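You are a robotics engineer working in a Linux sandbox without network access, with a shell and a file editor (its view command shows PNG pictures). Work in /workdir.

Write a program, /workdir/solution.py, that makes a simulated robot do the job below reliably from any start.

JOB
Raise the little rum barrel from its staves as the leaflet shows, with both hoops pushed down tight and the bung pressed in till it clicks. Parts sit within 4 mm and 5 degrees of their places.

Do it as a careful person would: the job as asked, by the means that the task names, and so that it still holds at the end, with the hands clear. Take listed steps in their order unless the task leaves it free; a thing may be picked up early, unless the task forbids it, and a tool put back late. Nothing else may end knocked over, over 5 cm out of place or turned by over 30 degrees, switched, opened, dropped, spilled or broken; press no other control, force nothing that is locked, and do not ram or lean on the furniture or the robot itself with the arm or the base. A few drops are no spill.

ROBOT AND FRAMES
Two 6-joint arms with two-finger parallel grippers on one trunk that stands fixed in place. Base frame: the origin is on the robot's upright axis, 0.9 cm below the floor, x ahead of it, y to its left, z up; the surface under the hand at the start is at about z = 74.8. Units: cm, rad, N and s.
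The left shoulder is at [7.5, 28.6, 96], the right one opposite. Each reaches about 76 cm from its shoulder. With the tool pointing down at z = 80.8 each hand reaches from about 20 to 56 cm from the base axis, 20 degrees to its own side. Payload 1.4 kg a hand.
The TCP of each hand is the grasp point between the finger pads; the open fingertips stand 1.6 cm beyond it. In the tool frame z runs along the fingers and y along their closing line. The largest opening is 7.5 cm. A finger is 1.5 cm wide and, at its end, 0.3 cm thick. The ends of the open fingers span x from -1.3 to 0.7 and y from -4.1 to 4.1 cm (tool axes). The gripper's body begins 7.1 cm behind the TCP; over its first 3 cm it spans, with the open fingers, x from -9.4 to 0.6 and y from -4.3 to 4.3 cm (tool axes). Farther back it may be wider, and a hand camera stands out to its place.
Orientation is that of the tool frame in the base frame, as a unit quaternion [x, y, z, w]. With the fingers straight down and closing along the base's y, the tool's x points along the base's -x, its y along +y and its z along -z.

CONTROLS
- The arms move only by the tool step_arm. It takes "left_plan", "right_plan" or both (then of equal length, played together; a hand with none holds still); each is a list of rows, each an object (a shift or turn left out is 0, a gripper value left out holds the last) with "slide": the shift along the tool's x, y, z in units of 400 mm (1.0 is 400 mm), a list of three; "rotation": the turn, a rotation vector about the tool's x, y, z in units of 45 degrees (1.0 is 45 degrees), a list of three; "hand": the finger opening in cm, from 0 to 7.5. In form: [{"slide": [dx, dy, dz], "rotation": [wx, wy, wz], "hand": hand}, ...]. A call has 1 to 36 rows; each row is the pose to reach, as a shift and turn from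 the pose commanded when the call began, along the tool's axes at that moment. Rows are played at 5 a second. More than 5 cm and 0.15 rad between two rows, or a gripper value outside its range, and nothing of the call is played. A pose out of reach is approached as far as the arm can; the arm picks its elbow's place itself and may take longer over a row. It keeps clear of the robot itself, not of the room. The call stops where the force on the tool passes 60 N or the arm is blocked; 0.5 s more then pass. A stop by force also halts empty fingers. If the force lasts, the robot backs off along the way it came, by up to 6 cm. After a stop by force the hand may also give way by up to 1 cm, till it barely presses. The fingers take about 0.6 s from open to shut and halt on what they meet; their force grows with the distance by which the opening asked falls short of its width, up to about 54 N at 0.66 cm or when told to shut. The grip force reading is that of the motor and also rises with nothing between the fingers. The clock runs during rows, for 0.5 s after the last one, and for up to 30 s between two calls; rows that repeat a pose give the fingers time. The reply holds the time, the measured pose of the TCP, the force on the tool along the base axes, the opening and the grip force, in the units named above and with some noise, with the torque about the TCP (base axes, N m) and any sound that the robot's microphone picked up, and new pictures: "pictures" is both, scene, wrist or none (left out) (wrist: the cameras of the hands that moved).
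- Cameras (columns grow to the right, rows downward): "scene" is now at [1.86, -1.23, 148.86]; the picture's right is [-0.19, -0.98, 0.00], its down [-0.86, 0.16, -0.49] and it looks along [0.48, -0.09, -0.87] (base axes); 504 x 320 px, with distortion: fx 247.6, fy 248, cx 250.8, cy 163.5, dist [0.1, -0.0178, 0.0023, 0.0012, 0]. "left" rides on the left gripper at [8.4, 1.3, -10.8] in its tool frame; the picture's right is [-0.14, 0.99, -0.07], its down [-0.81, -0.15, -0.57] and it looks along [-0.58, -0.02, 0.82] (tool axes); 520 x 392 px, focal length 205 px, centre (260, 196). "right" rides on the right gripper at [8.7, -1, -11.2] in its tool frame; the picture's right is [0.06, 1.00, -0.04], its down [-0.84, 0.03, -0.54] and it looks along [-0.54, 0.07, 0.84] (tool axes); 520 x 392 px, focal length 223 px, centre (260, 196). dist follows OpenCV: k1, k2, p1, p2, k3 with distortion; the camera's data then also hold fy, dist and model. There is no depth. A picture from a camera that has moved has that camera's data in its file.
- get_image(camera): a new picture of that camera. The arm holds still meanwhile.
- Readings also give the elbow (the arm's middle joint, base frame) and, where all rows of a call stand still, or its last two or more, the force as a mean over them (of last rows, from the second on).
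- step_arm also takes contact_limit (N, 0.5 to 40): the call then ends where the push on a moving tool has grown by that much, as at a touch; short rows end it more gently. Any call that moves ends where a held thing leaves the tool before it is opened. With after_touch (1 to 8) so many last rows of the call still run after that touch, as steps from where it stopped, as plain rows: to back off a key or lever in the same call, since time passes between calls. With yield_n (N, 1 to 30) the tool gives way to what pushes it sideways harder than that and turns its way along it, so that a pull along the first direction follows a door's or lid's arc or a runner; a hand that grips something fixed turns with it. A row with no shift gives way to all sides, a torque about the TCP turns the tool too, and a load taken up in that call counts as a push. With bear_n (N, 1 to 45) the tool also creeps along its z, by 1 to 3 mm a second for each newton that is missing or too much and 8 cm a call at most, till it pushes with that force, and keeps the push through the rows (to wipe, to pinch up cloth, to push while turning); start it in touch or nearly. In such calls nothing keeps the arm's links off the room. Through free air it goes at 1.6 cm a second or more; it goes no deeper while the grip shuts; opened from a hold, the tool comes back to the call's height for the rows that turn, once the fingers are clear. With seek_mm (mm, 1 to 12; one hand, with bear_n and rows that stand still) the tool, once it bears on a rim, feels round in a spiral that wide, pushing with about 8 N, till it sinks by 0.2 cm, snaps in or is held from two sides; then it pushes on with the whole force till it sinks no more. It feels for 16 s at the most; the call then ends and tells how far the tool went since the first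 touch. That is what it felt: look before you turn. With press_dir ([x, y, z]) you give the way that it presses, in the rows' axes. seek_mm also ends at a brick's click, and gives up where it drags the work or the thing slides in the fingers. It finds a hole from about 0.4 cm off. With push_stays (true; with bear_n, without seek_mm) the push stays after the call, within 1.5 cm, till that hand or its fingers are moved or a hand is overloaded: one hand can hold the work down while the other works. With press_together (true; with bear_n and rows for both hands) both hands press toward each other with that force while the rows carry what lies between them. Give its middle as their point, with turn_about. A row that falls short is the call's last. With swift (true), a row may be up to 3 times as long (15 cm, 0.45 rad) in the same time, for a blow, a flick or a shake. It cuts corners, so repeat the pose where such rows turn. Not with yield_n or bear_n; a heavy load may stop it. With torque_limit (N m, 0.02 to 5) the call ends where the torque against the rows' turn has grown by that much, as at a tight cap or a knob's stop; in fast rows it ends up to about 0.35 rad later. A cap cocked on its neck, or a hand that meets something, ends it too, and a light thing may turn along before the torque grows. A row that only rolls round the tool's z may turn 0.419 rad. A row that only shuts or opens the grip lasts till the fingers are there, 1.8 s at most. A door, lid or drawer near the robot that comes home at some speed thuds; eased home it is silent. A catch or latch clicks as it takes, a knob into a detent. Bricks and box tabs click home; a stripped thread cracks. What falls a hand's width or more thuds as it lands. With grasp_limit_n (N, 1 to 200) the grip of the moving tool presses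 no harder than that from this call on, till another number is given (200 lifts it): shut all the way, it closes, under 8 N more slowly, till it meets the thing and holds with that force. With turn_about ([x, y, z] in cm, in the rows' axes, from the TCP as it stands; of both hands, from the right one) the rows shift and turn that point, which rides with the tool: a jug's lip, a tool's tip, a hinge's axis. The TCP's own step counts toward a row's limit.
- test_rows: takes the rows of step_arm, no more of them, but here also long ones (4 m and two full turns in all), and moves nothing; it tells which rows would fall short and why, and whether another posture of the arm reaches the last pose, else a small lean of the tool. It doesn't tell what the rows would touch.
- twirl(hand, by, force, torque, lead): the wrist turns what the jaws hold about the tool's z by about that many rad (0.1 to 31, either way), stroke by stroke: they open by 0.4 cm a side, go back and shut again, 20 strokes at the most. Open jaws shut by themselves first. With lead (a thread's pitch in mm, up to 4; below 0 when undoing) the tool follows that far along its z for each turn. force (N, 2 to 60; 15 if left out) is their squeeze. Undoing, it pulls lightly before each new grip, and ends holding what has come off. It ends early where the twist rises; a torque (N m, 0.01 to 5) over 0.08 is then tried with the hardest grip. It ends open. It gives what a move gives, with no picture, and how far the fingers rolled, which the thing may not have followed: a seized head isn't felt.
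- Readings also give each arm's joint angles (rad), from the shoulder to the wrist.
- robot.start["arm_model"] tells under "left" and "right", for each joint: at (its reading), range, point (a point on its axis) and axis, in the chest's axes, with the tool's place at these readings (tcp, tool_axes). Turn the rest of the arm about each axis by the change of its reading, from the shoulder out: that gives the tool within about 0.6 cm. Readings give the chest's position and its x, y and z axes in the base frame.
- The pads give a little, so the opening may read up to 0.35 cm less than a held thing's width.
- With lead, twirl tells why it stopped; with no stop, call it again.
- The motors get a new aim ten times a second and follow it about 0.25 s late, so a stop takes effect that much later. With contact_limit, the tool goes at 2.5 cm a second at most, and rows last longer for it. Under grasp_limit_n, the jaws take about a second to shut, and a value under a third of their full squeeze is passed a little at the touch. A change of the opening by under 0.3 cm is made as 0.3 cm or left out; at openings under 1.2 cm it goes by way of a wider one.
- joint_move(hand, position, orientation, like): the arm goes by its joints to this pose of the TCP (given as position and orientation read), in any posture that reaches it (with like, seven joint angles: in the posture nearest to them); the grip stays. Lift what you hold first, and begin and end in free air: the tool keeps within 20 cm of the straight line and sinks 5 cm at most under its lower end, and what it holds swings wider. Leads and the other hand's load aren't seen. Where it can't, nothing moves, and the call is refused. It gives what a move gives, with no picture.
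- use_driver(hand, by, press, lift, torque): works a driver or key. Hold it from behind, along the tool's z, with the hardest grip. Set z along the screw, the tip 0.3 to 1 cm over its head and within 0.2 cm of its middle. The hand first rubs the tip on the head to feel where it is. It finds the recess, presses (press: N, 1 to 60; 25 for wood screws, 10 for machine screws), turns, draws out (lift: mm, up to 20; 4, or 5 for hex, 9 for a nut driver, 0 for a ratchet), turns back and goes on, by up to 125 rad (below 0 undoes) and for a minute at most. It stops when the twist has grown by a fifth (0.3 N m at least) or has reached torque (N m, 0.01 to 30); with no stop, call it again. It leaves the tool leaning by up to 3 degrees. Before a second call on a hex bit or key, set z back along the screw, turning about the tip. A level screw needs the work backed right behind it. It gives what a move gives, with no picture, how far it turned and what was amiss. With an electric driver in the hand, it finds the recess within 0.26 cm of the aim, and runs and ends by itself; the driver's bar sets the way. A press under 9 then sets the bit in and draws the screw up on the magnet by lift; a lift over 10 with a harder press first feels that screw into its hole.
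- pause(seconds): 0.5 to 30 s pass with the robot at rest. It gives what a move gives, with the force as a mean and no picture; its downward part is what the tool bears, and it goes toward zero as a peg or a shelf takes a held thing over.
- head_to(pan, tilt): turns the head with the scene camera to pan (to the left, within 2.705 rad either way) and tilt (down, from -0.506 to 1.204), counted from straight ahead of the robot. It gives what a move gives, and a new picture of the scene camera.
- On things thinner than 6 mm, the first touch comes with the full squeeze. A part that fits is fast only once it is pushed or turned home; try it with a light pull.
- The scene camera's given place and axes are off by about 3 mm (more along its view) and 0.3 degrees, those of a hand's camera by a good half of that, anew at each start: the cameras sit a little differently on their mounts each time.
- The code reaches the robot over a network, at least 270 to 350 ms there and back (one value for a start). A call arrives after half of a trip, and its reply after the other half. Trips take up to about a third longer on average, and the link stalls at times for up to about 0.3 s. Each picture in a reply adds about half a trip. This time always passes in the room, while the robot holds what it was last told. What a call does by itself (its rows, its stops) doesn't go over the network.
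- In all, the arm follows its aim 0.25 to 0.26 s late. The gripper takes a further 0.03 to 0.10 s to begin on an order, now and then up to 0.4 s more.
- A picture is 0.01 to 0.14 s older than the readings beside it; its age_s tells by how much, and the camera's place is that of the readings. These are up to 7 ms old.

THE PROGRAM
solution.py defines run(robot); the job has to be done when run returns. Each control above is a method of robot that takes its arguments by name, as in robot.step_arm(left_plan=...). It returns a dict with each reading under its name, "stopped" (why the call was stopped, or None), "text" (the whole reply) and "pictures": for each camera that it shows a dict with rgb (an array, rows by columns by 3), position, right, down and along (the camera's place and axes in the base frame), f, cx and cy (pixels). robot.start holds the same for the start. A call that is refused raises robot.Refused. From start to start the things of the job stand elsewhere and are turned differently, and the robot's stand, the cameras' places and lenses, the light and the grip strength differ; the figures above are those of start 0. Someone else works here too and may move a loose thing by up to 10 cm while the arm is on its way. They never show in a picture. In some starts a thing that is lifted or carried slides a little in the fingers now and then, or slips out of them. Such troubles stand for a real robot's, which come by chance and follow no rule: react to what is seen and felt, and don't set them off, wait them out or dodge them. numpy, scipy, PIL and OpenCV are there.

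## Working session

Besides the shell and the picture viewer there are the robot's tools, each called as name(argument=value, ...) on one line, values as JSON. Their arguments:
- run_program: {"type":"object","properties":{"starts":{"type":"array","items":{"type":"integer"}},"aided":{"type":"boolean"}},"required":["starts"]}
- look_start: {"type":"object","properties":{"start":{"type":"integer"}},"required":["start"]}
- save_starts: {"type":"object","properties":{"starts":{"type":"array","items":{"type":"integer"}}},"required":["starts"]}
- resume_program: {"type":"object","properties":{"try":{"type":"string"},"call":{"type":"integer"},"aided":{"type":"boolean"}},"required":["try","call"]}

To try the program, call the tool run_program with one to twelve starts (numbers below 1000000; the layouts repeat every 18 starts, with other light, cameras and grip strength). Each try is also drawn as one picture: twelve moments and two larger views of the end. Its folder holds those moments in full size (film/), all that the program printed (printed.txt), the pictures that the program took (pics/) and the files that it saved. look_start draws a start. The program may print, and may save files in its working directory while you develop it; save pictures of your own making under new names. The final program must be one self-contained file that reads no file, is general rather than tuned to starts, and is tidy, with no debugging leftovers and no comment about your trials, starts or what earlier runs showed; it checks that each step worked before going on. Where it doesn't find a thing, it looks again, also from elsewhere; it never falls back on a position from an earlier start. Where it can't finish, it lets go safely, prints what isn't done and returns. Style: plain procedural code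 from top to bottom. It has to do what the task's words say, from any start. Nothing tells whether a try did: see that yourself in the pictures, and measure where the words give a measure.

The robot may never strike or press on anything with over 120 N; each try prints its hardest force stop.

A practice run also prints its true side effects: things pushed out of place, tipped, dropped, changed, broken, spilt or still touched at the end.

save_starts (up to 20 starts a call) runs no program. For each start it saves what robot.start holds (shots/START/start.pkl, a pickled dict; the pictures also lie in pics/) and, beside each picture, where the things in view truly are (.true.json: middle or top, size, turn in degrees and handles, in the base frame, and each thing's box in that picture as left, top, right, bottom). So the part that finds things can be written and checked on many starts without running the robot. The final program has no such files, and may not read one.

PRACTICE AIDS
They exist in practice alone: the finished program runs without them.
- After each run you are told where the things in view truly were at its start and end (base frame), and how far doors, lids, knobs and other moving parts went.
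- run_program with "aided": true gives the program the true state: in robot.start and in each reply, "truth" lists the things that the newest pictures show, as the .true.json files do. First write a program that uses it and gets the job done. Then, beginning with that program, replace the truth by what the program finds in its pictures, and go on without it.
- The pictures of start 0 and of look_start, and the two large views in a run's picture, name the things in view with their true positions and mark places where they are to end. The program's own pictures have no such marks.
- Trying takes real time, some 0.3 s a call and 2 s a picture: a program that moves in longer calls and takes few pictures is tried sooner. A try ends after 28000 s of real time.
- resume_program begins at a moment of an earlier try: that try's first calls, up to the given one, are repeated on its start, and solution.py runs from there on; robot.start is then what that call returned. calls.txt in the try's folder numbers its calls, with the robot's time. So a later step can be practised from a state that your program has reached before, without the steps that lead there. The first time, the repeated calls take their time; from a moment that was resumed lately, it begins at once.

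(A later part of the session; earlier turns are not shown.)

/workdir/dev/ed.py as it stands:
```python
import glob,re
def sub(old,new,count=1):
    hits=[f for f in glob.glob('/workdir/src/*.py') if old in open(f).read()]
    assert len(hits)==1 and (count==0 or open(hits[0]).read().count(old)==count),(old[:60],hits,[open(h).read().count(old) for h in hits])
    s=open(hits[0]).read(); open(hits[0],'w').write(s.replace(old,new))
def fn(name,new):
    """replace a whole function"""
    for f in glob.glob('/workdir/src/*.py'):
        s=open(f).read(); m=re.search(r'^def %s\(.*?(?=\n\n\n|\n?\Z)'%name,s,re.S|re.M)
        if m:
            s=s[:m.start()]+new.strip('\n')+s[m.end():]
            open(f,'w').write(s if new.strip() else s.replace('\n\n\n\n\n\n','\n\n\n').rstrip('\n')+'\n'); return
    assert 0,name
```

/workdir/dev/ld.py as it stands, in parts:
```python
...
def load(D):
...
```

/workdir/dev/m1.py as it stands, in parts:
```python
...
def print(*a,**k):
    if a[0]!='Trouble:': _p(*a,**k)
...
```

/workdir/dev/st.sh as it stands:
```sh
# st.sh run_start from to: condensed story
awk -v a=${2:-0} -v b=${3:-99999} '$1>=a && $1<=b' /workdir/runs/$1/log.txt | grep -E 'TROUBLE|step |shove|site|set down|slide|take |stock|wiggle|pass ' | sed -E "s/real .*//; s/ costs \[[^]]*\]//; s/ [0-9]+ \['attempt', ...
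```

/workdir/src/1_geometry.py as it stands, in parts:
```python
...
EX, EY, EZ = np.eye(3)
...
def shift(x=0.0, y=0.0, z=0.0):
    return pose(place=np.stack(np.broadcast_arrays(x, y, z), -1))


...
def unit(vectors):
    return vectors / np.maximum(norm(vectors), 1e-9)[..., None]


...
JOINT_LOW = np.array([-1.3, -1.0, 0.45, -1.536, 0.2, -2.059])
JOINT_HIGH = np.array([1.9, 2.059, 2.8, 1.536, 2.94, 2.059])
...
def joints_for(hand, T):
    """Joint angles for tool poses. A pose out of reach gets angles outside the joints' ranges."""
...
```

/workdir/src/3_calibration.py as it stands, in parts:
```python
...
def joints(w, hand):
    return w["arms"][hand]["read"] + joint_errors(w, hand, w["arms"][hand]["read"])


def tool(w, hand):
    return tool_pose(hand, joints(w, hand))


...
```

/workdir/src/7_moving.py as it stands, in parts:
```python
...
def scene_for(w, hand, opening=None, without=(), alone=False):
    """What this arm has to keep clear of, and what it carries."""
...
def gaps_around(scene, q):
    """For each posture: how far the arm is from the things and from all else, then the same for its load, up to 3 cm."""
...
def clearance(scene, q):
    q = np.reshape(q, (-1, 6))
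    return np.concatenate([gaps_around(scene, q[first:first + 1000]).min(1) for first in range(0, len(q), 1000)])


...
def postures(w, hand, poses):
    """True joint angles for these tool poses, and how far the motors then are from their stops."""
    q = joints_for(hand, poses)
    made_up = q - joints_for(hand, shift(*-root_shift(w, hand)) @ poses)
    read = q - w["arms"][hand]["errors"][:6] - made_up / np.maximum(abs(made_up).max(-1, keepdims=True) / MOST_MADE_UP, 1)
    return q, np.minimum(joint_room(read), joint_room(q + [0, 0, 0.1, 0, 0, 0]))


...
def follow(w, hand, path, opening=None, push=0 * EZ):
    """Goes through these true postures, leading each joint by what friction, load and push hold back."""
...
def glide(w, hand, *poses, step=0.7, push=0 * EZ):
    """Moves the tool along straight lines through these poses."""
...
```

```bash
cd /workdir && awk '$1>=198' runs/046_start105/log.txt | cut -c1-190 | head -12; cat dev/ld.py; cat > dev/t30.py <<'E'
exec(open('/workdir/dev/ld.py').read())
for r,n,hand in (('046_start105',201,'right'),('046_start91',603,'left'),('046_start95',610,'right')):
    w=pickle.load(open(f'/workdir/runs/{r}/snap{n}.pkl','rb'))
    scene, start = scene_for(w, hand), tool(w, hand)
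    print(r, clearance(scene, joints(w, hand)), gaps_around(scene,joints(w,hand)[None]), joints(w,hand), w['arms'][hand]['read'], postures(w,hand,start[None]))
    ways = unit(np.array([EZ, -start[:3, 2], EZ - start[:3, 2], EZ - EX]))
    q, room = postures(w, hand, shift(*np.transpose(np.arange(1, 6)[:, None, None] * ways)) @ start)
    print(room); print(clearance(scene, q).reshape(room.shape))
E
python3 dev/t30.py; sed -n 90,151p src/1_geometry.py
```

```text
198     look lr foot 81/358 oak  93/136 tap  81/172 stav 82/221 head 90/58
198 seated 0 [ 0.12  1.52 -0.32  0.19 -0.11  0.01] 0.82
198 SNAP step stave 2 real 497 s, clock 442, cpu 50, size 0.990
199      . l [ 36.1   40.17 105.28] op 6.84 F [2 0 1] e [ 55 105 -59   0 -90 148]
200      . l [ 32.77  42.81 106.35] op 6.84 F [4 1 3] e [4 0 2 0 3 1]
201 TROUBLE out of the right arm's reach 4 ['attempt', 'recover', 'withdraw', 'glide']
201 SNAP step stave 2 real 504 s, clock 454, cpu 50, size 0.990
201 TROUBLE out of the right arm's reach 4 ['attempt', 'recover', 'withdraw', 'glide']
201 SNAP step stave 2 real 504 s, clock 454, cpu 50, size 0.990
201 TROUBLE out of the right arm's reach 4 ['attempt', 'recover', 'withdraw', 'glide']
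201 SNAP step stave 2 real 504 s, clock 454, cpu 51, size 0.990
201 TROUBLE out of the right arm's reach 4 ['attempt', 'recover', 'withdraw', 'glide']
import glob,pickle,sys,time,types
for _f in sorted(glob.glob('/workdir/src/*.py'))+['/workdir/dev/hooks.py']: exec(compile(open(_f).read(),_f,'exec'))
np.set_printoptions(precision=2,suppress=True,linewidth=170)
def load(D):
    st,log=pickle.load(open(f'/workdir/runs/{D}/log.pkl','rb'))
    w=new_world(types.SimpleNamespace(start=st)); views=[]; th={}
    for l in log:
        note_readings(w,l['r'])
        if l['r'].get('pictures'):
            views.append(new_view(w,l['h'],l['r']['pictures'][l['h']]))
            for t in l['r']['truth']: th[t['name'],tuple(t['centre'])]=t
    return w,views,list(th.values())
SS=[0,1,2,5,8,9,11,12,13,14,16,17]
def overlay(w,view,things,sc=3,crop=None,reach=2):
    im=cv2.resize(view['rgb'][...,::-1],None,fx=sc,fy=sc,interpolation=cv2.INTER_CUBIC); F=faces_in_view(w,view,things)
    for t in things:
        m=edge_matches(w,view,F,t,reach)
        if m:
            ok=(m['quality']*(abs(m['offset'])<1)).max(1)>.15
            for p,o in zip(m['spots'],ok): cv2.circle(im,tuple(np.round(((p+.5)*sc-.5)*4).astype(int)),4,(0,255,0) if o else (255,0,255),-1,cv2.LINE_8,2)
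    if crop is not None:
        c=pixels(view,apply(inverse(view['T']),crop[0]))*sc; im=cv2.getRectSubPix(im,crop[1],tuple(np.round(c)+.5))
    return im
def sheet(ims,cols,name='/workdir/pics/m.png'):
    h=max(i.shape[0] for i in ims);w_=max(i.shape[1] for i in ims)
    M=np.zeros((h*((len(ims)+cols-1)//cols),w_*cols,3),np.uint8)
    for k,i in enumerate(ims): M[h*(k//cols):h*(k//cols)+i.shape[0],w_*(k%cols):w_*(k%cols)+i.shape[1]]=i
    cv2.imwrite(name,M)
KIND={'barrel foot':'foot','barrel head':'head','barrel bung':'bung'}
def from_truth(w,t):
    k=KIND.get(t['name'],t['name']); c=np.array(t['centre']); y=np.radians(t['yaw']); s=w['size']
    if k=='leaflet': return []
    if k.endswith('stave'):
        return [dict(kind=k,T=shift(*c)@spin(EZ,y+np.pi/2+f)@spin(EY,np.pi/2)@spin(EZ,r)@shift(0.6*s-(1.75*s if k[0]=='t' else 0))) for f in (0,np.pi) for r in ([0] if k[0]=='o' else [np.pi])]
    if k in ('foot','head','bung','wide hoop','small hoop'): c[2]=t['foot_top_z'][0]
    return [dict(kind=k,T=shift(*c)@spin(EZ,y))]
def topview(w,sc=3.2,name=''):
    im=np.full((int(66*sc),int(120*sc),3),40,np.uint8); P=lambda p:np.round(np.stack([(60-p[...,1])*sc,(78-p[...,0])*sc],-1)*4).astype(np.int32)
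    yy,xx=np.mgrid[:im.shape[0],:im.shape[1]]; im[inside_table(w,np.stack([78-yy/sc,60-xx/sc],-1))>0]=(150,120,90)
    col=[(0,0,0),(60,130,200),(20,30,60),(60,60,60),(30,60,110),(150,210,230),(30,30,30),(240,240,240),(0,255,255)]
    Q=[(q[:,2].mean(),q,p) for t in known(w) for q,p in zip(apply(t['T'],w['size']*SHAPES[t['kind']]['quads']),SHAPES[t['kind']]['paint'])]
    for _,q,p in sorted(Q,key=lambda a:a[0]): cv2.fillConvexPoly(im,P(q),col[p],cv2.LINE_AA,2)
    cv2.rectangle(im,P(np.array([30,12])),P(np.array([45,-12])),(0,255,0),1,8,2); cv2.putText(im,name,(3,16),0,.6,(0,255,255)); return im
046_start105 [0.57] [[0.57 1.5  3.   3.  ]] [0.9  0.59 1.3  1.31 2.35 1.37] [0.87 0.62 1.23 1.39 2.36 1.28] (array([[0.9 , 0.59, 1.3 , 1.31, 2.35, 1.37]]), array([0.14]))
[[ 0.1   0.06  0.02 -0.02 -0.07]
 [ 0.09  0.04 -0.   -0.06 -0.11]
 [ 0.09  0.05 -0.   -0.05 -0.11]
 [ 0.11  0.08  0.05  0.02 -0.02]]
[[1.34 1.49 1.49 1.5  1.51]
 [1.2  0.91 0.62 0.34 0.06]
 [1.34 1.18 1.02 0.87 0.73]
 [1.23 0.97 0.73 0.51 0.3 ]]
046_start91 [0.37] [[0.37 1.44 3.   3.  ]] [0.88 0.54 1.27 1.39 2.13 1.26] [0.9  0.52 1.3  1.36 2.16 1.31] (array([[0.88, 0.54, 1.27, 1.39, 2.13, 1.26]]), array([0.14]))
[[ 0.1   0.06  0.02 -0.03 -0.07]
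 [ 0.1   0.05  0.   -0.04 -0.09]
 [ 0.1   0.05  0.01 -0.04 -0.09]
 [ 0.11  0.09  0.06  0.03 -0.  ]]
[[1.18 1.42 1.39 1.36 1.31]
 [1.16 0.97 0.72 0.45 0.17]
 [1.18 1.18 1.04 0.88 0.72]
 [1.27 1.27 1.22 1.18 1.15]]
046_start95 [0.23] [[2.84 0.23 3.   3.  ]] [-0.33 -0.26  2.8   0.82  0.57  1.84] [-0.34 -0.25  2.81  0.8   0.57  1.88] (array([[-0.33, -0.26,  2.8 ,  0.82,  0.57,  1.84]]), array([-0.1]))
[[-0.08 -0.05 -0.02  0.01  0.04]
 [-0.06 -0.03  0.    0.03  0.07]
 [-0.07 -0.03  0.    0.04  0.07]
 [-0.1  -0.1  -0.09 -0.08 -0.07]]
[[ 1.16  1.49  1.5   1.52  1.53]
 [ 0.65  0.54  0.06 -0.35 -0.67]
 [ 1.01  1.01  0.71  0.42  0.15]
 [ 0.72  0.17 -0.47 -1.09 -1.7 ]]

def arm_root(hand):
    return np.array([6.0, -30.0 * SIDE[hand], 96.0])


def arm_frames(hand, q):
    """For joint angles (..., 6): the tool's pose, a point on each joint's axis, and these axes."""
    side = SIDE[hand]
    q = np.moveaxis(np.asarray(q, float), -1, 0)[..., None]
    out = np.cos(q[0]) * EX + side * np.sin(q[0]) * EY
    across = np.cos(q[0]) * EY - side * np.sin(q[0]) * EX

    def along(angle):
        return np.sin(angle) * out + np.cos(angle) * EZ

    root = arm_root(hand) + 0 * out
    shoulder = root + 2 * out
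    elbow = shoulder + UPPER_ARM * along(q[1])
    knuckle = elbow + FOREARM * along(q[1] + q[2] - ELBOW_BEND)
    link, hinge = along(q[1] + q[2] + q[3]), along(q[1] + q[2] + q[3] + np.pi / 2)
    wrist = knuckle + WRIST_LINK * link
    z = np.sin(q[4]) * link + side * np.cos(q[4]) * across
    level = np.sin(q[4]) * across - side * np.cos(q[4]) * link
    x = np.cos(q[5]) * hinge + side * np.sin(q[5]) * level
    y = np.cos(q[5]) * level - side * np.sin(q[5]) * hinge
    turn = np.stack([x, y, z], -1)
    return (pose(turn, wrist + turn @ TCP_FROM_WRIST), np.stack([root, shoulder, elbow, knuckle, wrist, wrist], -2),
            np.stack([side * EZ + 0 * out, across, across, across, side * hinge, side * z], -2))


def tool_pose(hand, q):
    return arm_frames(hand, q)[0]


def joints_for(hand, T):
    """Joint angles for tool poses. A pose out of reach gets angles outside the joints' ranges."""
    side = SIDE[hand]
    wrist = T[..., :3, 3] - T[..., :3, :3] @ TCP_FROM_WRIST - arm_root(hand)
    out = unit(wrist * [1, 1, 0])
    across = np.cross(EZ, out)
    x, z = T[..., :3, 0], T[..., :3, 2]
    pitch = np.arctan2(dot(z, out), z[..., 2]) % (2 * np.pi)
    far = dot(wrist, out) - 2 - WRIST_LINK * np.sin(pitch)
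    high = wrist[..., 2] - WRIST_LINK * np.cos(pitch)
    stretch = (far ** 2 + high ** 2 - UPPER_ARM ** 2 - FOREARM ** 2) / (2 * UPPER_ARM * FOREARM)
    bend = np.arccos(np.clip(stretch, -1, 1))
    lift = np.arctan2(far, high) - np.arctan2(FOREARM * np.sin(bend), UPPER_ARM + FOREARM * np.cos(bend))
    hinge = np.cos(pitch)[..., None] * out - np.sin(pitch)[..., None] * EZ
    return np.stack([side * np.arctan2(out[..., 1], out[..., 0]), lift, bend + ELBOW_BEND,
                     pitch - lift - bend - ELBOW_BEND, np.arccos(np.clip(side * dot(z, across), -1, 1)),
                     side * np.arctan2(dot(x, np.cross(z, hinge)), dot(x, hinge))], -1)


def joint_room(q):
    """How far the joints are from their stops. The last of the elbow's way counts less, as it adds little reach."""
    elbow = q[..., 2] - JOINT_LOW[2]
    return np.minimum(np.minimum(q - JOINT_LOW, JOINT_HIGH - q).min(-1), elbow * (0.25 + 0.6 * abs(elbow)))


def jacobian(hand, q, point):
    _, points, axes = arm_frames(hand, q)
    return np.r_[axes.T, np.cross(axes, point - points).T]
```

```bash
cd /workdir && python3 - <<'E'
exec(open('/workdir/dev/ed.py').read())
sub('''        q, room = postures(w, hand, shift(*np.transpose(np.arange(1, 6)[:, None, None] * ways)) @ start)
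        air = np.where(room.min(1) > 0, clearance(scene, q).reshape(room.shape).clip(max=1).sum(1), -99)
        glide(w, hand, shift(*5 * ways[air.argmax()]) @ start)
''','''        q = joints_for(hand, shift(*np.transpose(np.arange(1, 6)[:, None, None] * ways)) @ start)
        q = q.clip(JOINT_LOW + scene["misread"], JOINT_HIGH + scene["misread"])
        follow(w, hand, q[clearance(scene, q).reshape(len(ways), -1).clip(max=1).sum(1).argmax()])
''')
E
sh dev/st.sh 046_start95 250 612 170
```

```text
254 pass left [-0.18 -0.11 -2.34] [0.01 0.98 0.2 ]
275 pass right [-1.14 0.25 7.18] [ 0.21 0.08 -0.97]
297 pass left [-0.18 -0.11 -2.34] [0.01 0.98 0.2 ]
322 TROUBLE no hand can bring the oak stave to its place ['raise_stave bring fetch']
322 SNAP step stave 2 
327 pass right [-1.09 -0.56 6.93] [ 0.18 0.5 -0.85]
404 SNAP step stave 3 
409 take oak stave [ 51.21 -20.52 75.13] right grip [-1.38 0. -4.82] [ 0.97 -0. -0.25] 7.08
419 pass right [-0.08 -0.11 -0.45] [-0. 0.98 0.2 ]
441 pass left [-1.1 -0.51 6.99] [ 0.19 0.39 -0.9 ]
515 SNAP step stave 4 
520 take oak stave [76.29 19.68 75. ] left grip [-3.03 2.87 -7.28] [ 0.37 -0.88 0.3 ] 6.00
540 pass left [-1.11 -0.45 7.05] [ 0.2 0.28 -0.94]
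550 TROUBLE the oak stave is not where it was thought to be ['raise_stave bring fetch pass_on confirm give_up_on']
550 SNAP step stave 4 
554 pass left [-1.11 -0.45 7.05] [ 0.2 0.28 -0.94]
560 TROUBLE the oak stave is not where it was thought to be ['raise_stave bring fetch pass_on confirm give_up_on']
560 SNAP step stave 4 
587 stock foot:81 stav:87 stav:84 head:91 tap :70 o85 o97 o71 o82 o88 o0 o73 bung:86 wide:65 smal:75 bung:94
587 pass left [-1.1 -0.51 6.99] [ 0.19 0.39 -0.9 ]
594 TROUBLE the oak stave is not where it was thought to be ['raise_stave bring fetch pass_on confirm give_up_on']
594 SNAP step stave 4 
599 pass left [-1.12 0.39 7.1 ] [ 0.21 -0.16 -0.97]
610 TROUBLE out of the right arm's reach ['recover lay_aside set_down fetch pass_on steer glide']
610 SNAP step stave 4 
610 TROUBLE out of the right arm's reach ['recover withdraw glide']
610 SNAP step stave 4 
610 TROUBLE out of the right arm's reach ['recover withdraw glide']
610 SNAP step stave 4 
610 TROUBLE out of the right arm's reach ['recover withdraw glide']
610 SNAP step stave 4 
610 TROUBLE out of the right arm's reach ['recover withdraw glide']
```

```bash
cd /workdir && sh dev/st.sh 046_start95 170 254 170; awk '$1>=519 && $1<=610' runs/046_start95/log.txt | grep -v "      \. " | cut -c1-170; python3 dev/lk.py 46_95 3 1 540 550 610 2>&1 | tail -3
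```

```text
179 SNAP step stave 2 
184 take oak stave [57.73 -6.07 74.99] right grip [-1.38 0. -5.66] [0.97 0. 0.25] 6.08
196 pass right [-0.08 0.11 1.02] [-0.01 -0.98 0.2 ]
214 pass left [-0.23 0. -4.65] [0.88 0. 0.48]
235 pass right [-1.12 0.39 7.1 ] [ 0.21 -0.16 -0.97]
254 pass left [-0.18 -0.11 -2.34] [0.01 0.98 0.2 ]
520 placing [ inf 0.65]
520 take oak stave [76.29 19.68 75.  ] left costs [ inf  inf 12.4 12.7 12.7 11.7  inf 11.4 10.8  inf] grip [-3.03  2.87 -7.28] [ 0.37 -0.88  0.3 ] 6.00
523     look l oak  93/31 oak  89/97
525     look l oak  92/25 oak  90/97
525   steer left miss 0.32 [-0.14 -0.28 -0.04] [ 0.11 -0.06  0.74] [-0.03  0.   -0.08]
527     look l oak  90/25 oak  89/97
527   steer left miss 0.07 [-0.02 -0.06  0.03] [-0.02  0.12  0.04] [-0.03  0.   -0.08]
529     look l oak  84/22 oak  89/87
529   steer left miss 0.15 [ 0.02 -0.14 -0.05] [ 0.13 -0.2   0.07] [-0.03  0.   -0.08]
531     look l oak  83/22 oak  90/86
531   steer left miss 0.08 [ 0.07 -0.03  0.01] [-0.02  0.07 -0.13] [-0.03  0.   -0.08]
535   inspect 44 0.68 0.68 [-0.01 -0.03  0.02 -0.54 -0.5   0.18]
535     look l 
535   study o 10 -10.9/-9.4
540   inspect 80 0.29 0.51 [ 0.26  0.07  0.48 -1.76  2.13  0.55]
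540     look lr *oak  60/121 oak  95/74 oak  91/47
540   study o 14 -11.7/-9.4
540 SNAP held real 1189 s, clock 945, cpu 99, size 1.049
540 pass left [ 0.17  0.35  2.15  0.25  1.1  -0.99] [-1.11 -0.45  7.05] [ 0.2   0.28 -0.94]
550   inspect 80 0.21 0.22 [-0.11 -0.03 -0.17 -1.21  0.71 -0.25]
550     look lr *oak  12/94 oak  96/107 stav 77/154 foot 71/66 oak  89/63
550   study o 13 -12.8/-10.2
550 TROUBLE the oak stave is not where it was thought to be 7 ['attempt', 'raise_stave', 'bring', 'fetch', 'pass_on', 'confirm', 'give_up_on']
550 SNAP step stave 4 real 1231 s, clock 980, cpu 101, size 1.049
554 placing [ inf 0.66]
554 SNAP held real 1250 s, clock 997, cpu 101, size 1.049
554 pass left [ 0.12  0.2   2.13  1.07  0.85 -1.61] [-1.11 -0.45  7.05] [ 0.2   0.28 -0.94]
560   inspect 80 0.14 0.27 [ 0.32 -0.07 -0.48 -3.07 -1.62 -1.71]
560     look lr *oak  12/90 stav 87/93 tap  30/59 head 78/44
560   study o 15 -13.8/-11.1
560 TROUBLE the oak stave is not where it was thought to be 7 ['attempt', 'raise_stave', 'bring', 'fetch', 'pass_on', 'confirm', 'give_up_on']
560 SNAP step stave 4 real 1270 s, clock 1012, cpu 103, size 1.050
587   study o 12 -16.7/-16.9 o 20 -20.0/-17.2 o 15 -16.8/-18.4 o 21 -17.4/-17.2 o 15 -13.8/-11.1
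587     look rrrrrrr oak  73/299 oak  71/224 foot 81/728 stav 84/649 tap  70/143
587 stock foot:81 leaf:0 stav:87 stav:84 head:91 tap :70 oak :85 oak :97 oak :71 oak :82 oak :88 oak :0 oak :73 bung:86 wide:65 smal:75 bung:94
587 placing [ inf 0.66]
587 SNAP held real 1357 s, clock 1078, cpu 104, size 1.050
587 pass left [ 0.02  0.58  1.73  0.71  0.72 -1.55] [-1.1  -0.51  6.99] [ 0.19  0.39 -0.9 ]
594   inspect 80 0.22 0.24 [ 0.05  0.18 -0.29  0.02 -0.18 -1.19]
594     look lr *oak  17/84 oak  93/50 stav 77/137 oak  90/84 foot 81/105
594   study o 15 -14.8/-11.9
594 TROUBLE the oak stave is not where it was thought to be 7 ['attempt', 'raise_stave', 'bring', 'fetch', 'pass_on', 'confirm', 'give_up_on']
594 SNAP step stave 4 real 1381 s, clock 1097, cpu 105, size 1.050
599 placing [0.5  0.57]
599 SNAP held real 1402 s, clock 1116, cpu 107, size 1.050
599 pass left [ 0.72  0.47  1.84  0.8   0.76 -0.65] [-1.12  0.39  7.1 ] [ 0.21 -0.16 -0.97]
606   inspect 56 0.17 0.66 [ 0.21  0.11 -0.62 -3.97 -2.16 -2.09]
606     look lr *oak  82/81 stav 90/79 foot 84/267 tap  77/102 head 88/170
606   study o 35 -15.2/-11.9
610   inspect 1 0.85 0.85 [ 0.02  0.   -0.01 -0.07 -0.14 -0.16]
610     look lr *oak  91/116 foot 81/237 tap  72/63 head 93/151 oak  61/40
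610   study o 51 -16.2/-11.8
610 TROUBLE out of the right arm's reach 8 ['attempt', 'recover', 'lay_aside', 'set_down', 'fetch', 'pass_on', 'steer', 'glide']
610 SNAP step stave 4 real 1442 s, clock 1147, cpu 110, size 1.049
610 TROUBLE out of the right arm's reach 4 ['attempt', 'recover', 'withdraw', 'glide']
610 SNAP step stave 4 real 1442 s, clock 1147, cpu 110, size 1.049
610 TROUBLE out of the right arm's reach 4 ['attempt', 'recover', 'withdraw', 'glide']
610 SNAP step stave 4 real 1442 s, clock 1147, cpu 110, size 1.049
610 TROUBLE out of the right arm's reach 4 ['attempt', 'recover', 'withdraw', 'glide']
610 SNAP step stave 4 real 1442 s, clock 1147, cpu 110, size 1.049
610 TROUBLE out of the right arm's reach 4 ['attempt', 'recover', 'withdraw', 'glide']
610 LEFT ['stave 4', 'stave 5', 'stave 6', 'stave 7', 'stave 8', 'wide hoop', 'head', 'small hoop', 'bung']
610 SNAP end real 1442 s, clock 1147, cpu 110, size 1.049
```

View /workdir/pics/m.png

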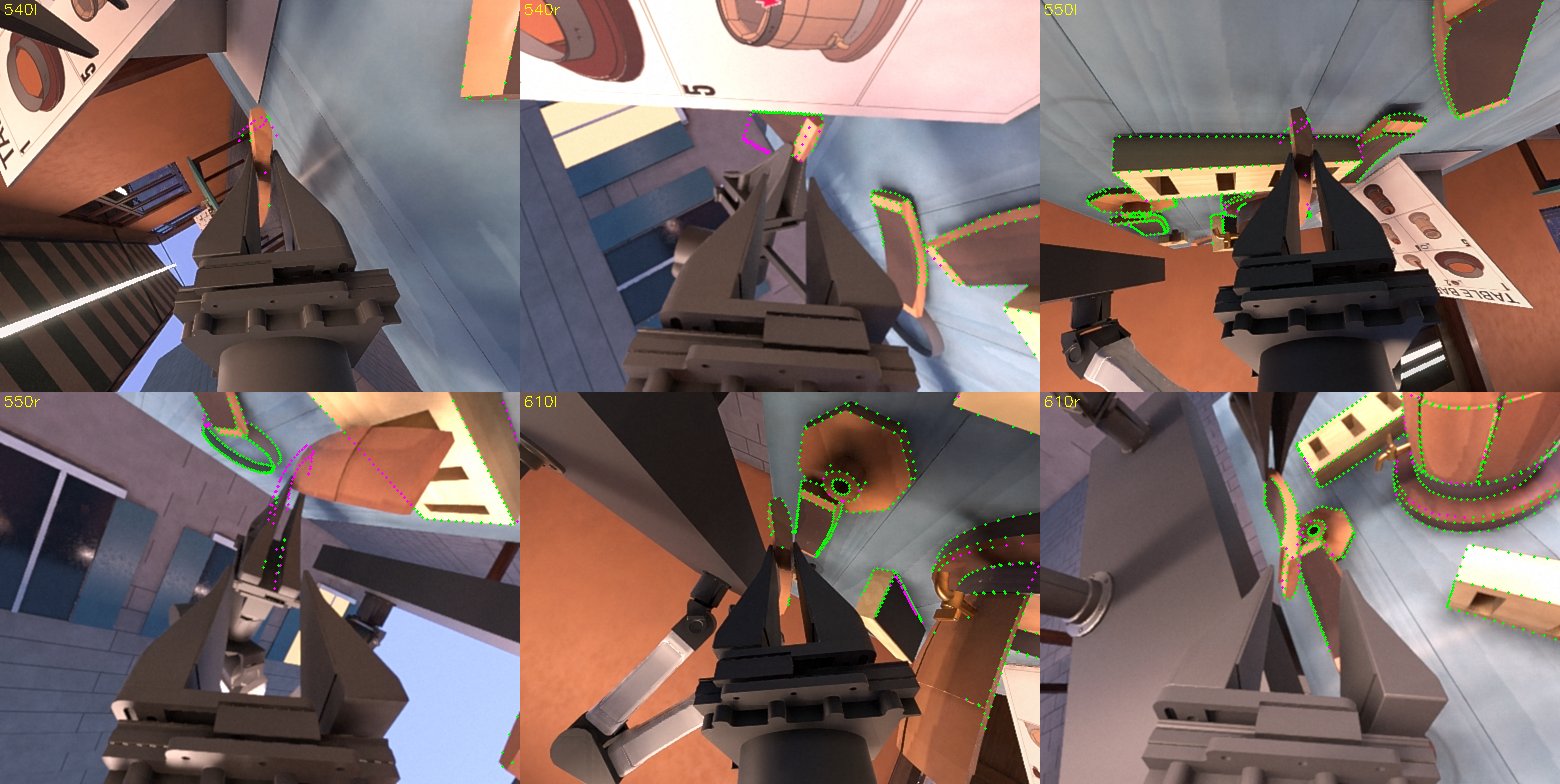

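```bash
cd /workdir && cat dev/bg.py && python3 dev/bg.py 046 | cut -c1-200
```

```text
import sys,glob,pickle,re,numpy as np
for run in sys.argv[1:]:
  for D in sorted(glob.glob('/workdir/runs/%s*'%run)):
    L=open(D+'/log.txt').read().split('\n'); on=False; out=[]; last=None
    for l in L:
        on=on or 'SNAP bung in' in l
        if not on: continue
        if 'heard' in l: out.append('*'+l.split('heard:')[1].split()[0]+'@'+l.split()[0])
        if ' press ' in l: out.append('P')
        if ' look ' in l or 'bung in' in l:
            T={t['name']:t for t in pickle.load(open(D+'/looks/%s.pkl'%l.split()[0],'rb'))['truth']}
            if all(k in T for k in('barrel bung','barrel head')):
                b,h=T['barrel bung'],T['barrel head']; s='%.1f/%d(h%.1f/%d)'%(b['centre'][2]-h['centre'][2],b['tilt'],h['centre'][2],h['tilt'])
                if s!=last: out.append(s)
                last=s
    if out: print(D[-11:],*out)
46_start100 2.3/1(h91.9/0) 1.3/1(h91.9/0) P *snap@1273 1.2/0(h91.9/0)
46_start102 2.2/2(h91.5/0) 1.6/7(h91.6/0) P *snap@1420
46_start106 2.3/1(h91.3/0) *snap@1446 1.4/1(h91.3/0)
046_start92 2.3/0(h91.6/0) 1.7/1(h91.6/0) P 1.7/9(h91.6/0) P 1.8/6(h91.6/0) P 1.7/9(h91.6/0) P 1.7/10(h91.6/0) P 1.7/9(h91.6/0) P 1.8/9(h91.6/0) P 1.8/8(h91.6/0) P P P 1.7/10(h91.6/0) P 1.8/8(h91.6/0)
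046_start93 2.3/1(h92.0/0) 1.4/3(h92.0/0) P *snap@1496 1.2/0(h92.0/0)
046_start94 2.2/1(h90.5/0) 1.6/7(h90.5/0) P P 1.6/8(h90.5/0) *snap@1722 1.2/1(h90.5/0)
046_start97 2.1/0(h91.4/0) 1.4/1(h91.4/0) P *snap@1956 1.2/0(h91.4/0)
046_start98 2.2/3(h91.7/0) 1.4/158(h91.7/0)
046_start99 2.3/1(h92.1/0) 1.6/4(h92.1/0) P *snap@1566 1.2/0(h92.1/0)
```

```bash
cd /workdir && n=$(grep "SNAP step bung" runs/046_start98/log.txt | head -1 | cut -d' ' -f1); awk -v n=$n '$1>=n && $1<=n+95' runs/046_start98/log.txt | cut -c1-170 | tail -75
```

```text
1480      . l [64.81  5.91 82.04] op 0.00 F [-3  1  3] e [-43 -76  17  99  40  88]
1481      . l [63.87  2.75 80.48] op 0.00 F [-1  0  2] e [ 1 -6  8  2  3  0]
1484   inspect 1 0.93 0.93 [ 0.01  0.02 -0.   -0.15  0.01  0.08]
1484     look lr bung 92/70 stav 78/80
1485      . r [68.57 -7.4  78.83] op 3.51 F [-11  -4   3] e [-1 -4  6  0  0  0]
1487     look lr bung 89/65 stav 70/70
1487   steer right miss 0.27 [-0.06 -0.24 -0.09] [ 0.25 -0.06  0.36] [0. 0. 0.]
1488      . r [69.96 -6.46 77.51] op 3.51 F [-11  -3   3] e [  0   8 -24  19   6   2]
1490     look lr bung 63/62 stav 60/62
1490   steer right miss 0.25 [0.06 0.24 0.  ] [ 0.06 -0.13 -0.2 ] [-0.07  0.04 -0.03]
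1491      . r [69.92 -6.33 77.58] op 3.51 F [10  3 -3] e [  0   0  -3 -12   0  -2]
1493     look lr bung 76/57 stav 65/65
1493   steer right miss 0.20 [-0.03  0.03  0.19] [-0.24  0.04 -0.3 ] [-0.12  0.03 -0.08]
1494      . l [ 37.65  42.28 104.74] op 0.00 F [6 1 3] e [  71   89    1 -146  -54 -130]
1495      . l [ 32.67  42.85 106.32] op 0.00 F [4 1 3] e [ 0 -5  7 -5  1  0]
1497      . r [69.9  -6.34 77.41] op 2.57 F [2 0 1] e [ -1   0  -1 -19   0   0]
1498      . r [69.99 -6.35 82.86] op 2.57 F [-2  0 -2] e [ -1  23 -30  17   1   2]
1499   inspect 18 0.78 0.78 [ 0.01 -0.    0.01  0.18 -0.03 -0.25]
1499     look r stav 84/73
1499   study
1500      . l [72.1  10.39 93.88] op 0.00 F [0 1 0] e [ -87 -177  114  151  126  149]
1501      . l [71.47  2.83 90.61] op 0.00 F [0 0 0] e [  3 -13  22 -11   4   2]
1504   inspect 45 0.67 0.67 [ 0.03  0.13 -0.02 -0.47  0.08  0.05]
1504     look lr *bung 81/43 foot 87/73 stav 60/291 oak  65/28 oak  75/44
1504   study
1504 SNAP held real 3621 s, clock 2858, cpu 172, size 0.968
1505      . l [ 39.36  42.06 105.97] op 0.00 F [5 2 4] e [  74  135  -89 -126  -97 -121]
1506      . l [ 32.7   42.85 106.35] op 0.00 F [2 1 3] e [  1 -11  12 -12   3  -3]
1508      . r [39.15 -0.64 99.05] op 2.54 F [ 0  0 -1] e [0 2 0 0 2 5]
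1510      . l [43.75 12.41 97.13] op 0.00 F [-4  1 -1] e [-1 -3 10 -6  1  4]
1513     look lr *bung 81/39 oak  66/85 foot 86/194 head 81/90 smal 86/269
1513   study
1513 SNAP over real 3655 s, clock 2887, cpu 173, size 0.968
1514      . r [38.89 -0.78 96.73] op 2.54 F [ 0 -1  0] e [-1 -1  5 -2  2  2]
1516     look lr *bung 71/40 oak  67/85 foot 87/202 head 76/72 tap  61/90
1516   steer right miss 0.17 [-0.05 -0.03 -0.15] [ 0.12 -0.39  0.01] [0.   0.01 0.01]
1517      . r [38.93 -0.71 96.1 ] op 2.54 F [3 1 2] e [ 0 -3  3 -2  4  2]
1519     look lr *bung 65/39 oak  68/85 foot 87/199 head 80/63 tap  62/89
1519   steer right miss 0.08 [-0.04 -0.03 -0.03] [-0.5  -0.33 -0.06] [0.   0.01 0.01]
1520      . r [38.93 -0.68 95.66] op 2.54 F [-5 -1  0] e [-1  0  0  0 -1  1]
1522     look lr *bung 78/32 oak  66/92 foot 87/197 head 76/60 tap  65/89
1522   steer right miss 0.06 [-0.03  0.02  0.02] [-0.21  0.36  0.04] [0.   0.01 0.01]
1523      . r [38.9  -0.66 95.54] op 2.54 F [5 2 5] e [ 1 -1  6 -8  2  2]
1525     look lr *bung 79/29 oak  67/95 foot 87/202 tap  66/89 head 68/58
1525   off seat bung 1.17 [-0.04  0.12] [ 0.09 -0.36] 0.80
1525   off seat bung 1.17 [-0.04  0.12] [ 0.09 -0.36] 0.80
1526      . r [38.85 -0.65 95.52] op 2.54 F [3 1 4] e [-2  0  4 -2 -2 -2]
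1528     look lr *bung 78/29 oak  64/94 foot 87/205 tap  66/88 head 67/59
1528   off seat bung 1.16 [-0.02  0.13] [0.28 0.28] 0.78
1528   off seat bung 1.16 [-0.02  0.13] [0.28 0.28] 0.78
1528 SNAP bung in real 3725 s, clock 2905, cpu 174, size 0.968
1529      . r [38.9  -0.74 95.35] op 2.54 F [-2 -1  8] e [ 0  5 -7 16  8 -5]
1530      . r [38.88 -0.79 95.14] op 2.54 F [ 2  0 13] e [-1 -1  5  2  7 -2]
1531      . r [38.88 -0.8  95.02] op 2.54 F [-3 -2 18] e [ 1  0 -2 14 11 -1]
1532      . r [38.77 -0.81 94.93] op 2.54 F [-1 -2 20] e [-4 -5  5  8  5 -4]
1532   creep [-0.28 -0.35 -0.9 ]
1533      . r [38.59 -0.78 94.67] op 2.54 F [ 1 -2 22] e [ -9  -6  31 -27 -15   3]
1535      . r [38.77 -0.55 95.54] op 3.24 F [ 0 -1  1] e [-12 -10  20 -35 -45   8]
1536      . r [38.67 -3.16 97.53] op 3.24 F [ 1  1 -1] e [ 5  4 -4  8  9  3]
1536   off seat bung 0.93 [0.29 0.12] [-1.62  1.51] 0.78
1538   inspect 27 0.33 0.33 [-0.09  0.05 -0.   -0.46  0.01  0.29]
1538     look lr oak  58/94 bung 29/69 foot 83/238 tap  66/80 head 76/74
1538 TROUBLE the bung is not where it was thought to be 6 ['attempt', 'fit_bung', 'insert_bung', 'find_on_barrel', 'confirm', 'give_up_on']
1538 SNAP step bung real 3810 s, clock 2925, cpu 175, size 0.968
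1539      . l [ 32.51  42.81 106.51] op 0.00 F [3 1 2] e [-1 -7  1  5  1  1]
1541      . r [ 32.82 -42.76 106.45] op 3.24 F [-2  1 -2] e [ 1 -3  0 -2 -6  0]
1543      . l [34.2  27.37 99.97] op 0.00 F [-2  0 -1] e [ 4 -8  5 -5  4  4]
1546      . l [25.49 37.93 97.62] op 0.00 F [-1 -2 -2] e [ 1  8 -1 -1  2  6]
1549      . l [ 40.4    8.76 102.02] op 0.00 F [ 1 -1  1] e [ 2  8 -5  5 -4  6]
1552      . l [ 51.8    6.09 103.84] op 0.00 F [-4  3 -3] e [ 0 -5 14 -8 -1 -4]
1555      . l [ 46.9   40.51 101.01] op 0.00 F [ 0 -2 -2] e [ 0  5 -4 11 -2 -3]
1558      . l [43.34 45.3  99.36] op 0.00 F [4 1 0] e [ 3  1  3 -1  2  1]
1561      . l [ 35.11  47.08 103.06] op 0.00 F [3 1 2] e [-2 -8  5 -1 -1  1]
1564      . l [30.23  0.92 95.59] op 0.00 F [1 1 2] e [-2  9 -6  5  2  2]
1567      . l [42.2  -3.49 97.18] op 0.00 F [-4  3 -3] e [   3 -178  280 -201   49  591]
```

```bash
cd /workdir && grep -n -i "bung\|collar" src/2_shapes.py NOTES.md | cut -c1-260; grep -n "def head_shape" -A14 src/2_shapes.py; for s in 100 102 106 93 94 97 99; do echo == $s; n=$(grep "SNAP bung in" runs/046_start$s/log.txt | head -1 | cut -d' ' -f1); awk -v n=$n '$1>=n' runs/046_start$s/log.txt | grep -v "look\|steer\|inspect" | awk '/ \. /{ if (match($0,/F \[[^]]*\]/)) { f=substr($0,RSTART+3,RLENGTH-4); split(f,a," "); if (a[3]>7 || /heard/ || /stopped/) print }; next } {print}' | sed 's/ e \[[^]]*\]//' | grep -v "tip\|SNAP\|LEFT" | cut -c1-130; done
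```

```text
src/2_shapes.py:114:    "bung": solid([lathe([(0, 0), (0.6, 0), (0.72, 0.22), (0.72, 1.3), (1.24, 1.3), (1.27, 2.47), (1.07, 2.82), (0, 2.82)],
src/2_shapes.py:118:    "bung block": solid([block(5.87, 5.87, 2.04), patch(5.15, 5.15, -1.03, FELT)]),
src/2_shapes.py:120:WEIGHTS = {"oak stave": 0.5, "tap stave": 0.6, "foot": 4.5, "wide hoop": 0.7, "small hoop": 0.55, "head": 0.4, "bung": 0.1}      # N
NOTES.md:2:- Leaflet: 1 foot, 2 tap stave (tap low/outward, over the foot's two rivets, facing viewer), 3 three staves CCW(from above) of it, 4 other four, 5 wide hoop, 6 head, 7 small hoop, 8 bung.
NOTES.md:19:run 040 aided: 42,43,47,49 OK; 44 bung far; 37,46,50 stave trouble
== 100
1238   off seat bung 1.18 [-0.16 -0.19] [-0.86  0.78] 0.59
1238   off seat bung 1.18 [-0.16 -0.19] [-0.86  0.78] 0.59
1240      . r [ 43.16 -10.18  94.71] op 2.38 F [ 1  1 12]
1241      . r [ 43.16 -10.23  94.48] op 2.38 F [-4 -1 15]
1242      . r [ 43.09 -10.25  94.35] op 2.38 F [-1  0 20]
1243      . r [ 43.01 -10.31  93.75] op 2.38 F [-1  0 26]
1244      . r [ 42.89 -10.35  93.54] op 2.38 F [ 3  1 33]
1245      . r [ 42.86 -10.35  93.43] op 2.38 F [ 0 -1 39]
1248   off seat bung 0.06 [-0.09 -0.13] [ 0.51 -0.01] 0.59
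1250 press bung right [-0.62  0.78 -0.  ] [ 0.12  0.09 -0.99] 0.00
1272      . r [ 43.2  -10.03  96.03] op 0.00 F [-4 -1  9]
1273      . r [ 43.17 -10.04  95.84] op 0.00 F [ 0  1 13] heard: snap
1275   off seat bung 0.20 [-0.17 -0.03] [ 1.05 -0.05] 0.90
1277   off seat bung 0.08 [-0.18 -0.02] [ 0.12 -0.52] 0.94
== 102
1378   off seat bung 1.08 [0.07 0.1 ] [0.26 0.04] 0.63
1378   off seat bung 1.08 [0.07 0.1 ] [0.26 0.04] 0.63
1379      . r [38.2  -0.2  95.36] op 2.26 F [-2 -1  9]
1380      . r [38.09 -0.22 95.11] op 2.26 F [ 0  0 11]
1381      . r [38.08 -0.19 94.73] op 2.26 F [ 0 -1 16]
1382      . r [37.92 -0.35 94.39] op 2.26 F [-1  1 20]
1383      . r [37.87 -0.3  93.56] op 2.26 F [-2 -1 26]
1384      . r [37.82 -0.38 93.25] op 2.26 F [-1  3 28]
1384   creep [-0.5  -0.32 -0.8 ]
1385      . r [37.77 -0.42 93.1 ] op 2.26 F [-2  1 35]
1388   off seat bung -0.16 [-0.09  0.21] [ 4.15 -1.44] 0.63
1390 press bung right [ 0.44 -0.9   0.01] [ 0.14  0.06 -0.99] 0.00
1413      . r [37.71 -0.22 95.98] op 0.00 F [0 0 9]
1414      . r [37.61 -0.31 95.82] op 0.00 F [ 1  0 14]
1415      . r [37.57 -0.36 95.68] op 0.00 F [-3 -3 19]
1416      . r [37.52 -0.3  95.61] op 0.00 F [ 0  0 20]
1417      . r [37.39 -0.46 95.21] op 0.00 F [ 0 -1 23]
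1418      . r [37.43 -0.52 95.22] op 0.00 F [ 1  1 26]
1419      . r [37.42 -0.5  94.83] op 0.00 F [-2 -2 26]
1419   creep [-0.46 -0.51 -0.73]
1420      . r [38.27  0.34 95.58] op 0.00 F [1 1 3] heard: snap stops so far: 1, the hardest at 60 N stopped in row 9 (right hand)
1421 TROUBLE the right arm was stopped: stopped in row 9 (right hand): the force on the tool passed its limit at 60 N (the reading
1426   off seat bung 0.41 [0.01 0.19] [ 5.01 -4.42] 0.50
1426   off seat bung 0.41 [0.01 0.19] [ 5.01 -4.42] 0.50
== 106
1441   off seat bung 1.09 [-0.27  0.14] [ 0.45 -0.16] 0.62
1441   off seat bung 1.09 [-0.27  0.14] [ 0.45 -0.16] 0.62
1442      . r [40.85 -0.11 95.18] op 2.40 F [0 0 8]
1443      . r [40.74 -0.13 94.62] op 2.40 F [ 2  3 12]
1444      . r [40.7  -0.16 94.41] op 2.40 F [ 0  1 16]
1445      . r [40.51 -0.34 94.04] op 2.40 F [ 1  0 22]
1446      . r [40.4  -0.34 93.19] op 2.40 F [ 2  2 27] heard: snap
1449   off seat bung -0.04 [-0.11  0.09] [0.15 0.24] 0.62
1451   off seat bung 0.13 [-0.13  0.  ] [-0.3   2.33] 0.57
== 93
1460   off seat bung 1.09 [-0.13  0.08] [0.81 0.18] 0.75
1460   off seat bung 1.09 [-0.13  0.08] [0.81 0.18] 0.75
1462      . r [41.03  3.51 95.05] op 2.40 F [-1  1  9]
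1463      . r [41.05  3.47 94.81] op 2.40 F [-3 -2 17]
1464      . r [40.87  3.31 94.33] op 2.40 F [-1  0 19]
1465      . r [40.87  3.34 93.8 ] op 2.40 F [-2 -2 23]
1465   creep [-0.5  -0.51 -0.7 ]
1466      . r [40.73  3.33 93.45] op 2.40 F [-2  0 29]
1469   off seat bung 0.09 [-0.17  0.15] [ 1.81 -3.26] 0.75
1471 press bung left [-0.83 -0.56  0.  ] [ 0.08 -0.13 -0.99] 0.00
1495      . l [41.47  4.35 96.44] op 0.00 F [ 1 -1 14]
1496      . l [41.41  4.35 96.09] op 0.00 F [-2  1 20] heard: snap
1497      . l [41.41  4.38 96.08] op 0.00 F [-1 -1 19]
1499   off seat bung 0.27 [-0.03  0.1 ] [ 1.12 -2.27] 0.83
1501   off seat bung 0.06 [-0.04  0.12] [ 0.49 -0.25] 0.90
== 94
1648   off seat bung 1.03 [ 0.01 -0.  ] [-0.01  0.12] 0.62
1648   off seat bung 1.03 [ 0.01 -0.  ] [-0.01  0.12] 0.62
1649      . r [43.11  4.09 93.92] op 2.24 F [-2 -1  8]
1650      . r [43.01  3.92 93.37] op 2.24 F [ 1  2 12]
1651      . r [42.96  3.86 93.23] op 2.24 F [-3 -3 16]
1652      . r [42.87  3.72 92.9 ] op 2.24 F [-2 -3 21]
1653      . r [42.85  3.67 92.82] op 2.24 F [ 0 -1 21]
1653   creep [-0.51 -0.47 -0.72]
1654      . r [42.67  3.51 92.02] op 2.24 F [-1 -2 27]
1657   off seat bung 0.24 [-0.06  0.16] [ 3.56 -5.02] 0.62
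1659 press bung left [-0.81 -0.59 -0.  ] [ 0.09 -0.13 -0.99] 0.00
1681      . l [43.31  4.51 95.04] op 0.00 F [ 3 -2 10]
1682      . l [43.23  4.56 94.92] op 0.00 F [ 0  0 14]
1683      . l [43.18  4.61 94.72] op 0.00 F [ 0  1 20]
1684      . l [43.27  4.63 94.68] op 0.00 F [ 0  0 19]
1685      . l [43.14  4.73 94.17] op 0.00 F [ 1 -1 24]
1686      . l [43.12  4.69 94.07] op 0.00 F [ 0  0 23]
1687      . l [43.08  4.71 93.9 ] op 0.00 F [ 1  0 28]
1687   creep [-0.59  0.34 -0.73]
1688      . l [42.95  4.72 93.71] op 0.00 F [-3  0 31]
1688   creep [-0.58  0.34 -0.74]
1689      . l [42.92  4.6  93.52] op 0.00 F [-5  3 40]
1689   creep [-0.56  0.33 -0.76]
1690      . l [43.92  4.12 94.74] op 0.00 F [-2  1  4] stops so far: 1 stopped in row 30 (left hand): the arm was blocked (hand on
1691 TROUBLE the left arm was stopped: stopped in row 30 (left hand): the arm was blocked (hand on something outside); the command
1696   off seat bung 0.43 [0.02 0.17] [ 3.76 -6.17] 0.68
1696 press bung left [-0.81 -0.59 -0.  ] [ 0.1  -0.13 -0.99] 0.00
1713      . l [43.26  4.55 94.99] op 0.00 F [-2  0  8] stops so far: 1
1714      . l [43.2   4.6  94.92] op 0.00 F [ 0  0 14] stops so far: 1
1715      . l [43.13  4.67 94.73] op 0.00 F [-1  0 20] stops so far: 1
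1716      . l [42.87  5.04 94.58] op 0.00 F [ 0 -1 20] stops so far: 1
1717      . l [42.74  5.13 93.97] op 0.00 F [-1  0 24] stops so far: 1
1718      . l [42.72  5.13 93.94] op 0.00 F [ 0 -1 25] stops so far: 1
1719      . l [42.68  5.17 93.84] op 0.00 F [-1  0 28] stops so far: 1
1719   creep [-0.59  0.34 -0.73]
1720      . l [42.63  5.21 93.71] op 0.00 F [-1  2 33] stops so far: 1
1720   creep [-0.59  0.34 -0.73]
1721      . l [42.58  5.11 93.52] op 0.00 F [-4  2 40] stops so far: 1
1721   creep [-0.58  0.33 -0.74]
1722      . l [43.44  4.76 94.51] op 0.00 F [-3  2  4] heard: snap stops so far: 2 stopped in row 30 (left hand): the arm was bloc
1723 TROUBLE the left arm was stopped: stopped in row 30 (left hand): the arm was blocked (hand on something outside); the command
1771   study
1771 stock foot:81 leaf:0 stav:87 stav:84 head:60 oak :72 oak :53 oak :73 oak :56 oak :56 oak :56 tap :56 oak :54 bung:90 wide:88 
1771   off seat bung 0.01 [-0.    0.16] [ 2.39 -0.55] 0.87
1771   off seat bung 0.01 [-0.    0.16] [ 2.39 -0.55] 0.87
== 97
1915   off seat bung 1.04 [-0.01  0.1 ] [0.24 0.66] 0.38
1915   off seat bung 1.04 [-0.01  0.1 ] [0.24 0.66] 0.38
1917      . r [ 42.78 -12.16  94.53] op 2.33 F [-2 -1 10]
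1918      . r [ 42.81 -12.12  94.37] op 2.33 F [-3 -2 16]
1919      . r [ 42.72 -12.12  94.11] op 2.33 F [ 0  1 19]
1920      . r [ 42.61 -12.19  93.61] op 2.33 F [-2  0 26]
1921      . r [ 42.51 -12.2   93.29] op 2.33 F [ 2  1 32]
1922      . r [ 42.43 -12.23  93.1 ] op 2.33 F [-3 -1 38]
1925   off seat bung 0.19 [ 0.   -0.02] [0.98 0.32] 0.38
1927 press bung right [-0.04  1.   -0.01] [ 0.01 -0.01 -1.  ] 0.00
1955      . r [ 42.82 -12.07  95.82] op 0.00 F [ 2  2 10]
1956      . r [ 42.8  -12.03  95.54] op 0.00 F [ 0  0 12] heard: snap
1958   off seat bung 0.22 [ 0.   -0.07] [0.51 1.45] 0.74
1960   off seat bung -0.00 [ 0.02 -0.03] [-0.75  0.61] 0.68
== 99
1531   off seat bung 1.12 [-0.08 -0.06] [-0.09 -0.18] 0.63
1531   off seat bung 1.12 [-0.08 -0.06] [-0.09 -0.18] 0.63
1532      . r [39.74 11.64 95.66] op 2.41 F [ 3  3 10]
1533      . r [39.65 11.43 95.11] op 2.41 F [ 0  2 12]
1534      . r [39.57 11.39 94.83] op 2.41 F [-1  0 18]
1535      . r [39.5  11.33 94.6 ] op 2.41 F [-2  1 19]
1535   creep [-0.42 -0.52 -0.74]
1536      . r [39.39 11.16 94.25] op 2.39 F [-2 -1 22]
1539   off seat bung 0.37 [-0.05 -0.18] [0.17 3.75] 0.63
1541 press bung left [-0.6  0.8 -0. ] [-0. -0. -1.] 0.00
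1561      . l [40.31 12.01 96.98] op 0.00 F [ 3 -1  9]
1562      . l [40.22 12.06 96.87] op 0.00 F [ 0  0 13]
1563      . l [40.21 12.08 96.71] op 0.00 F [ 0  0 21]
1564      . l [40.18 12.13 96.67] op 0.00 F [-1  1 17]
1565      . l [40.05 12.19 96.17] op 0.00 F [-2  0 23]
1566      . l [40.09 12.2  95.95] op 0.00 F [-2  1 22] heard: snap
1568   off seat bung 0.47 [-0.09 -0.15] [-0.05  4.8 ] 0.73
1570   off seat bung 0.04 [-0.07 -0.15] [-0.13  2.04] 0.74
```

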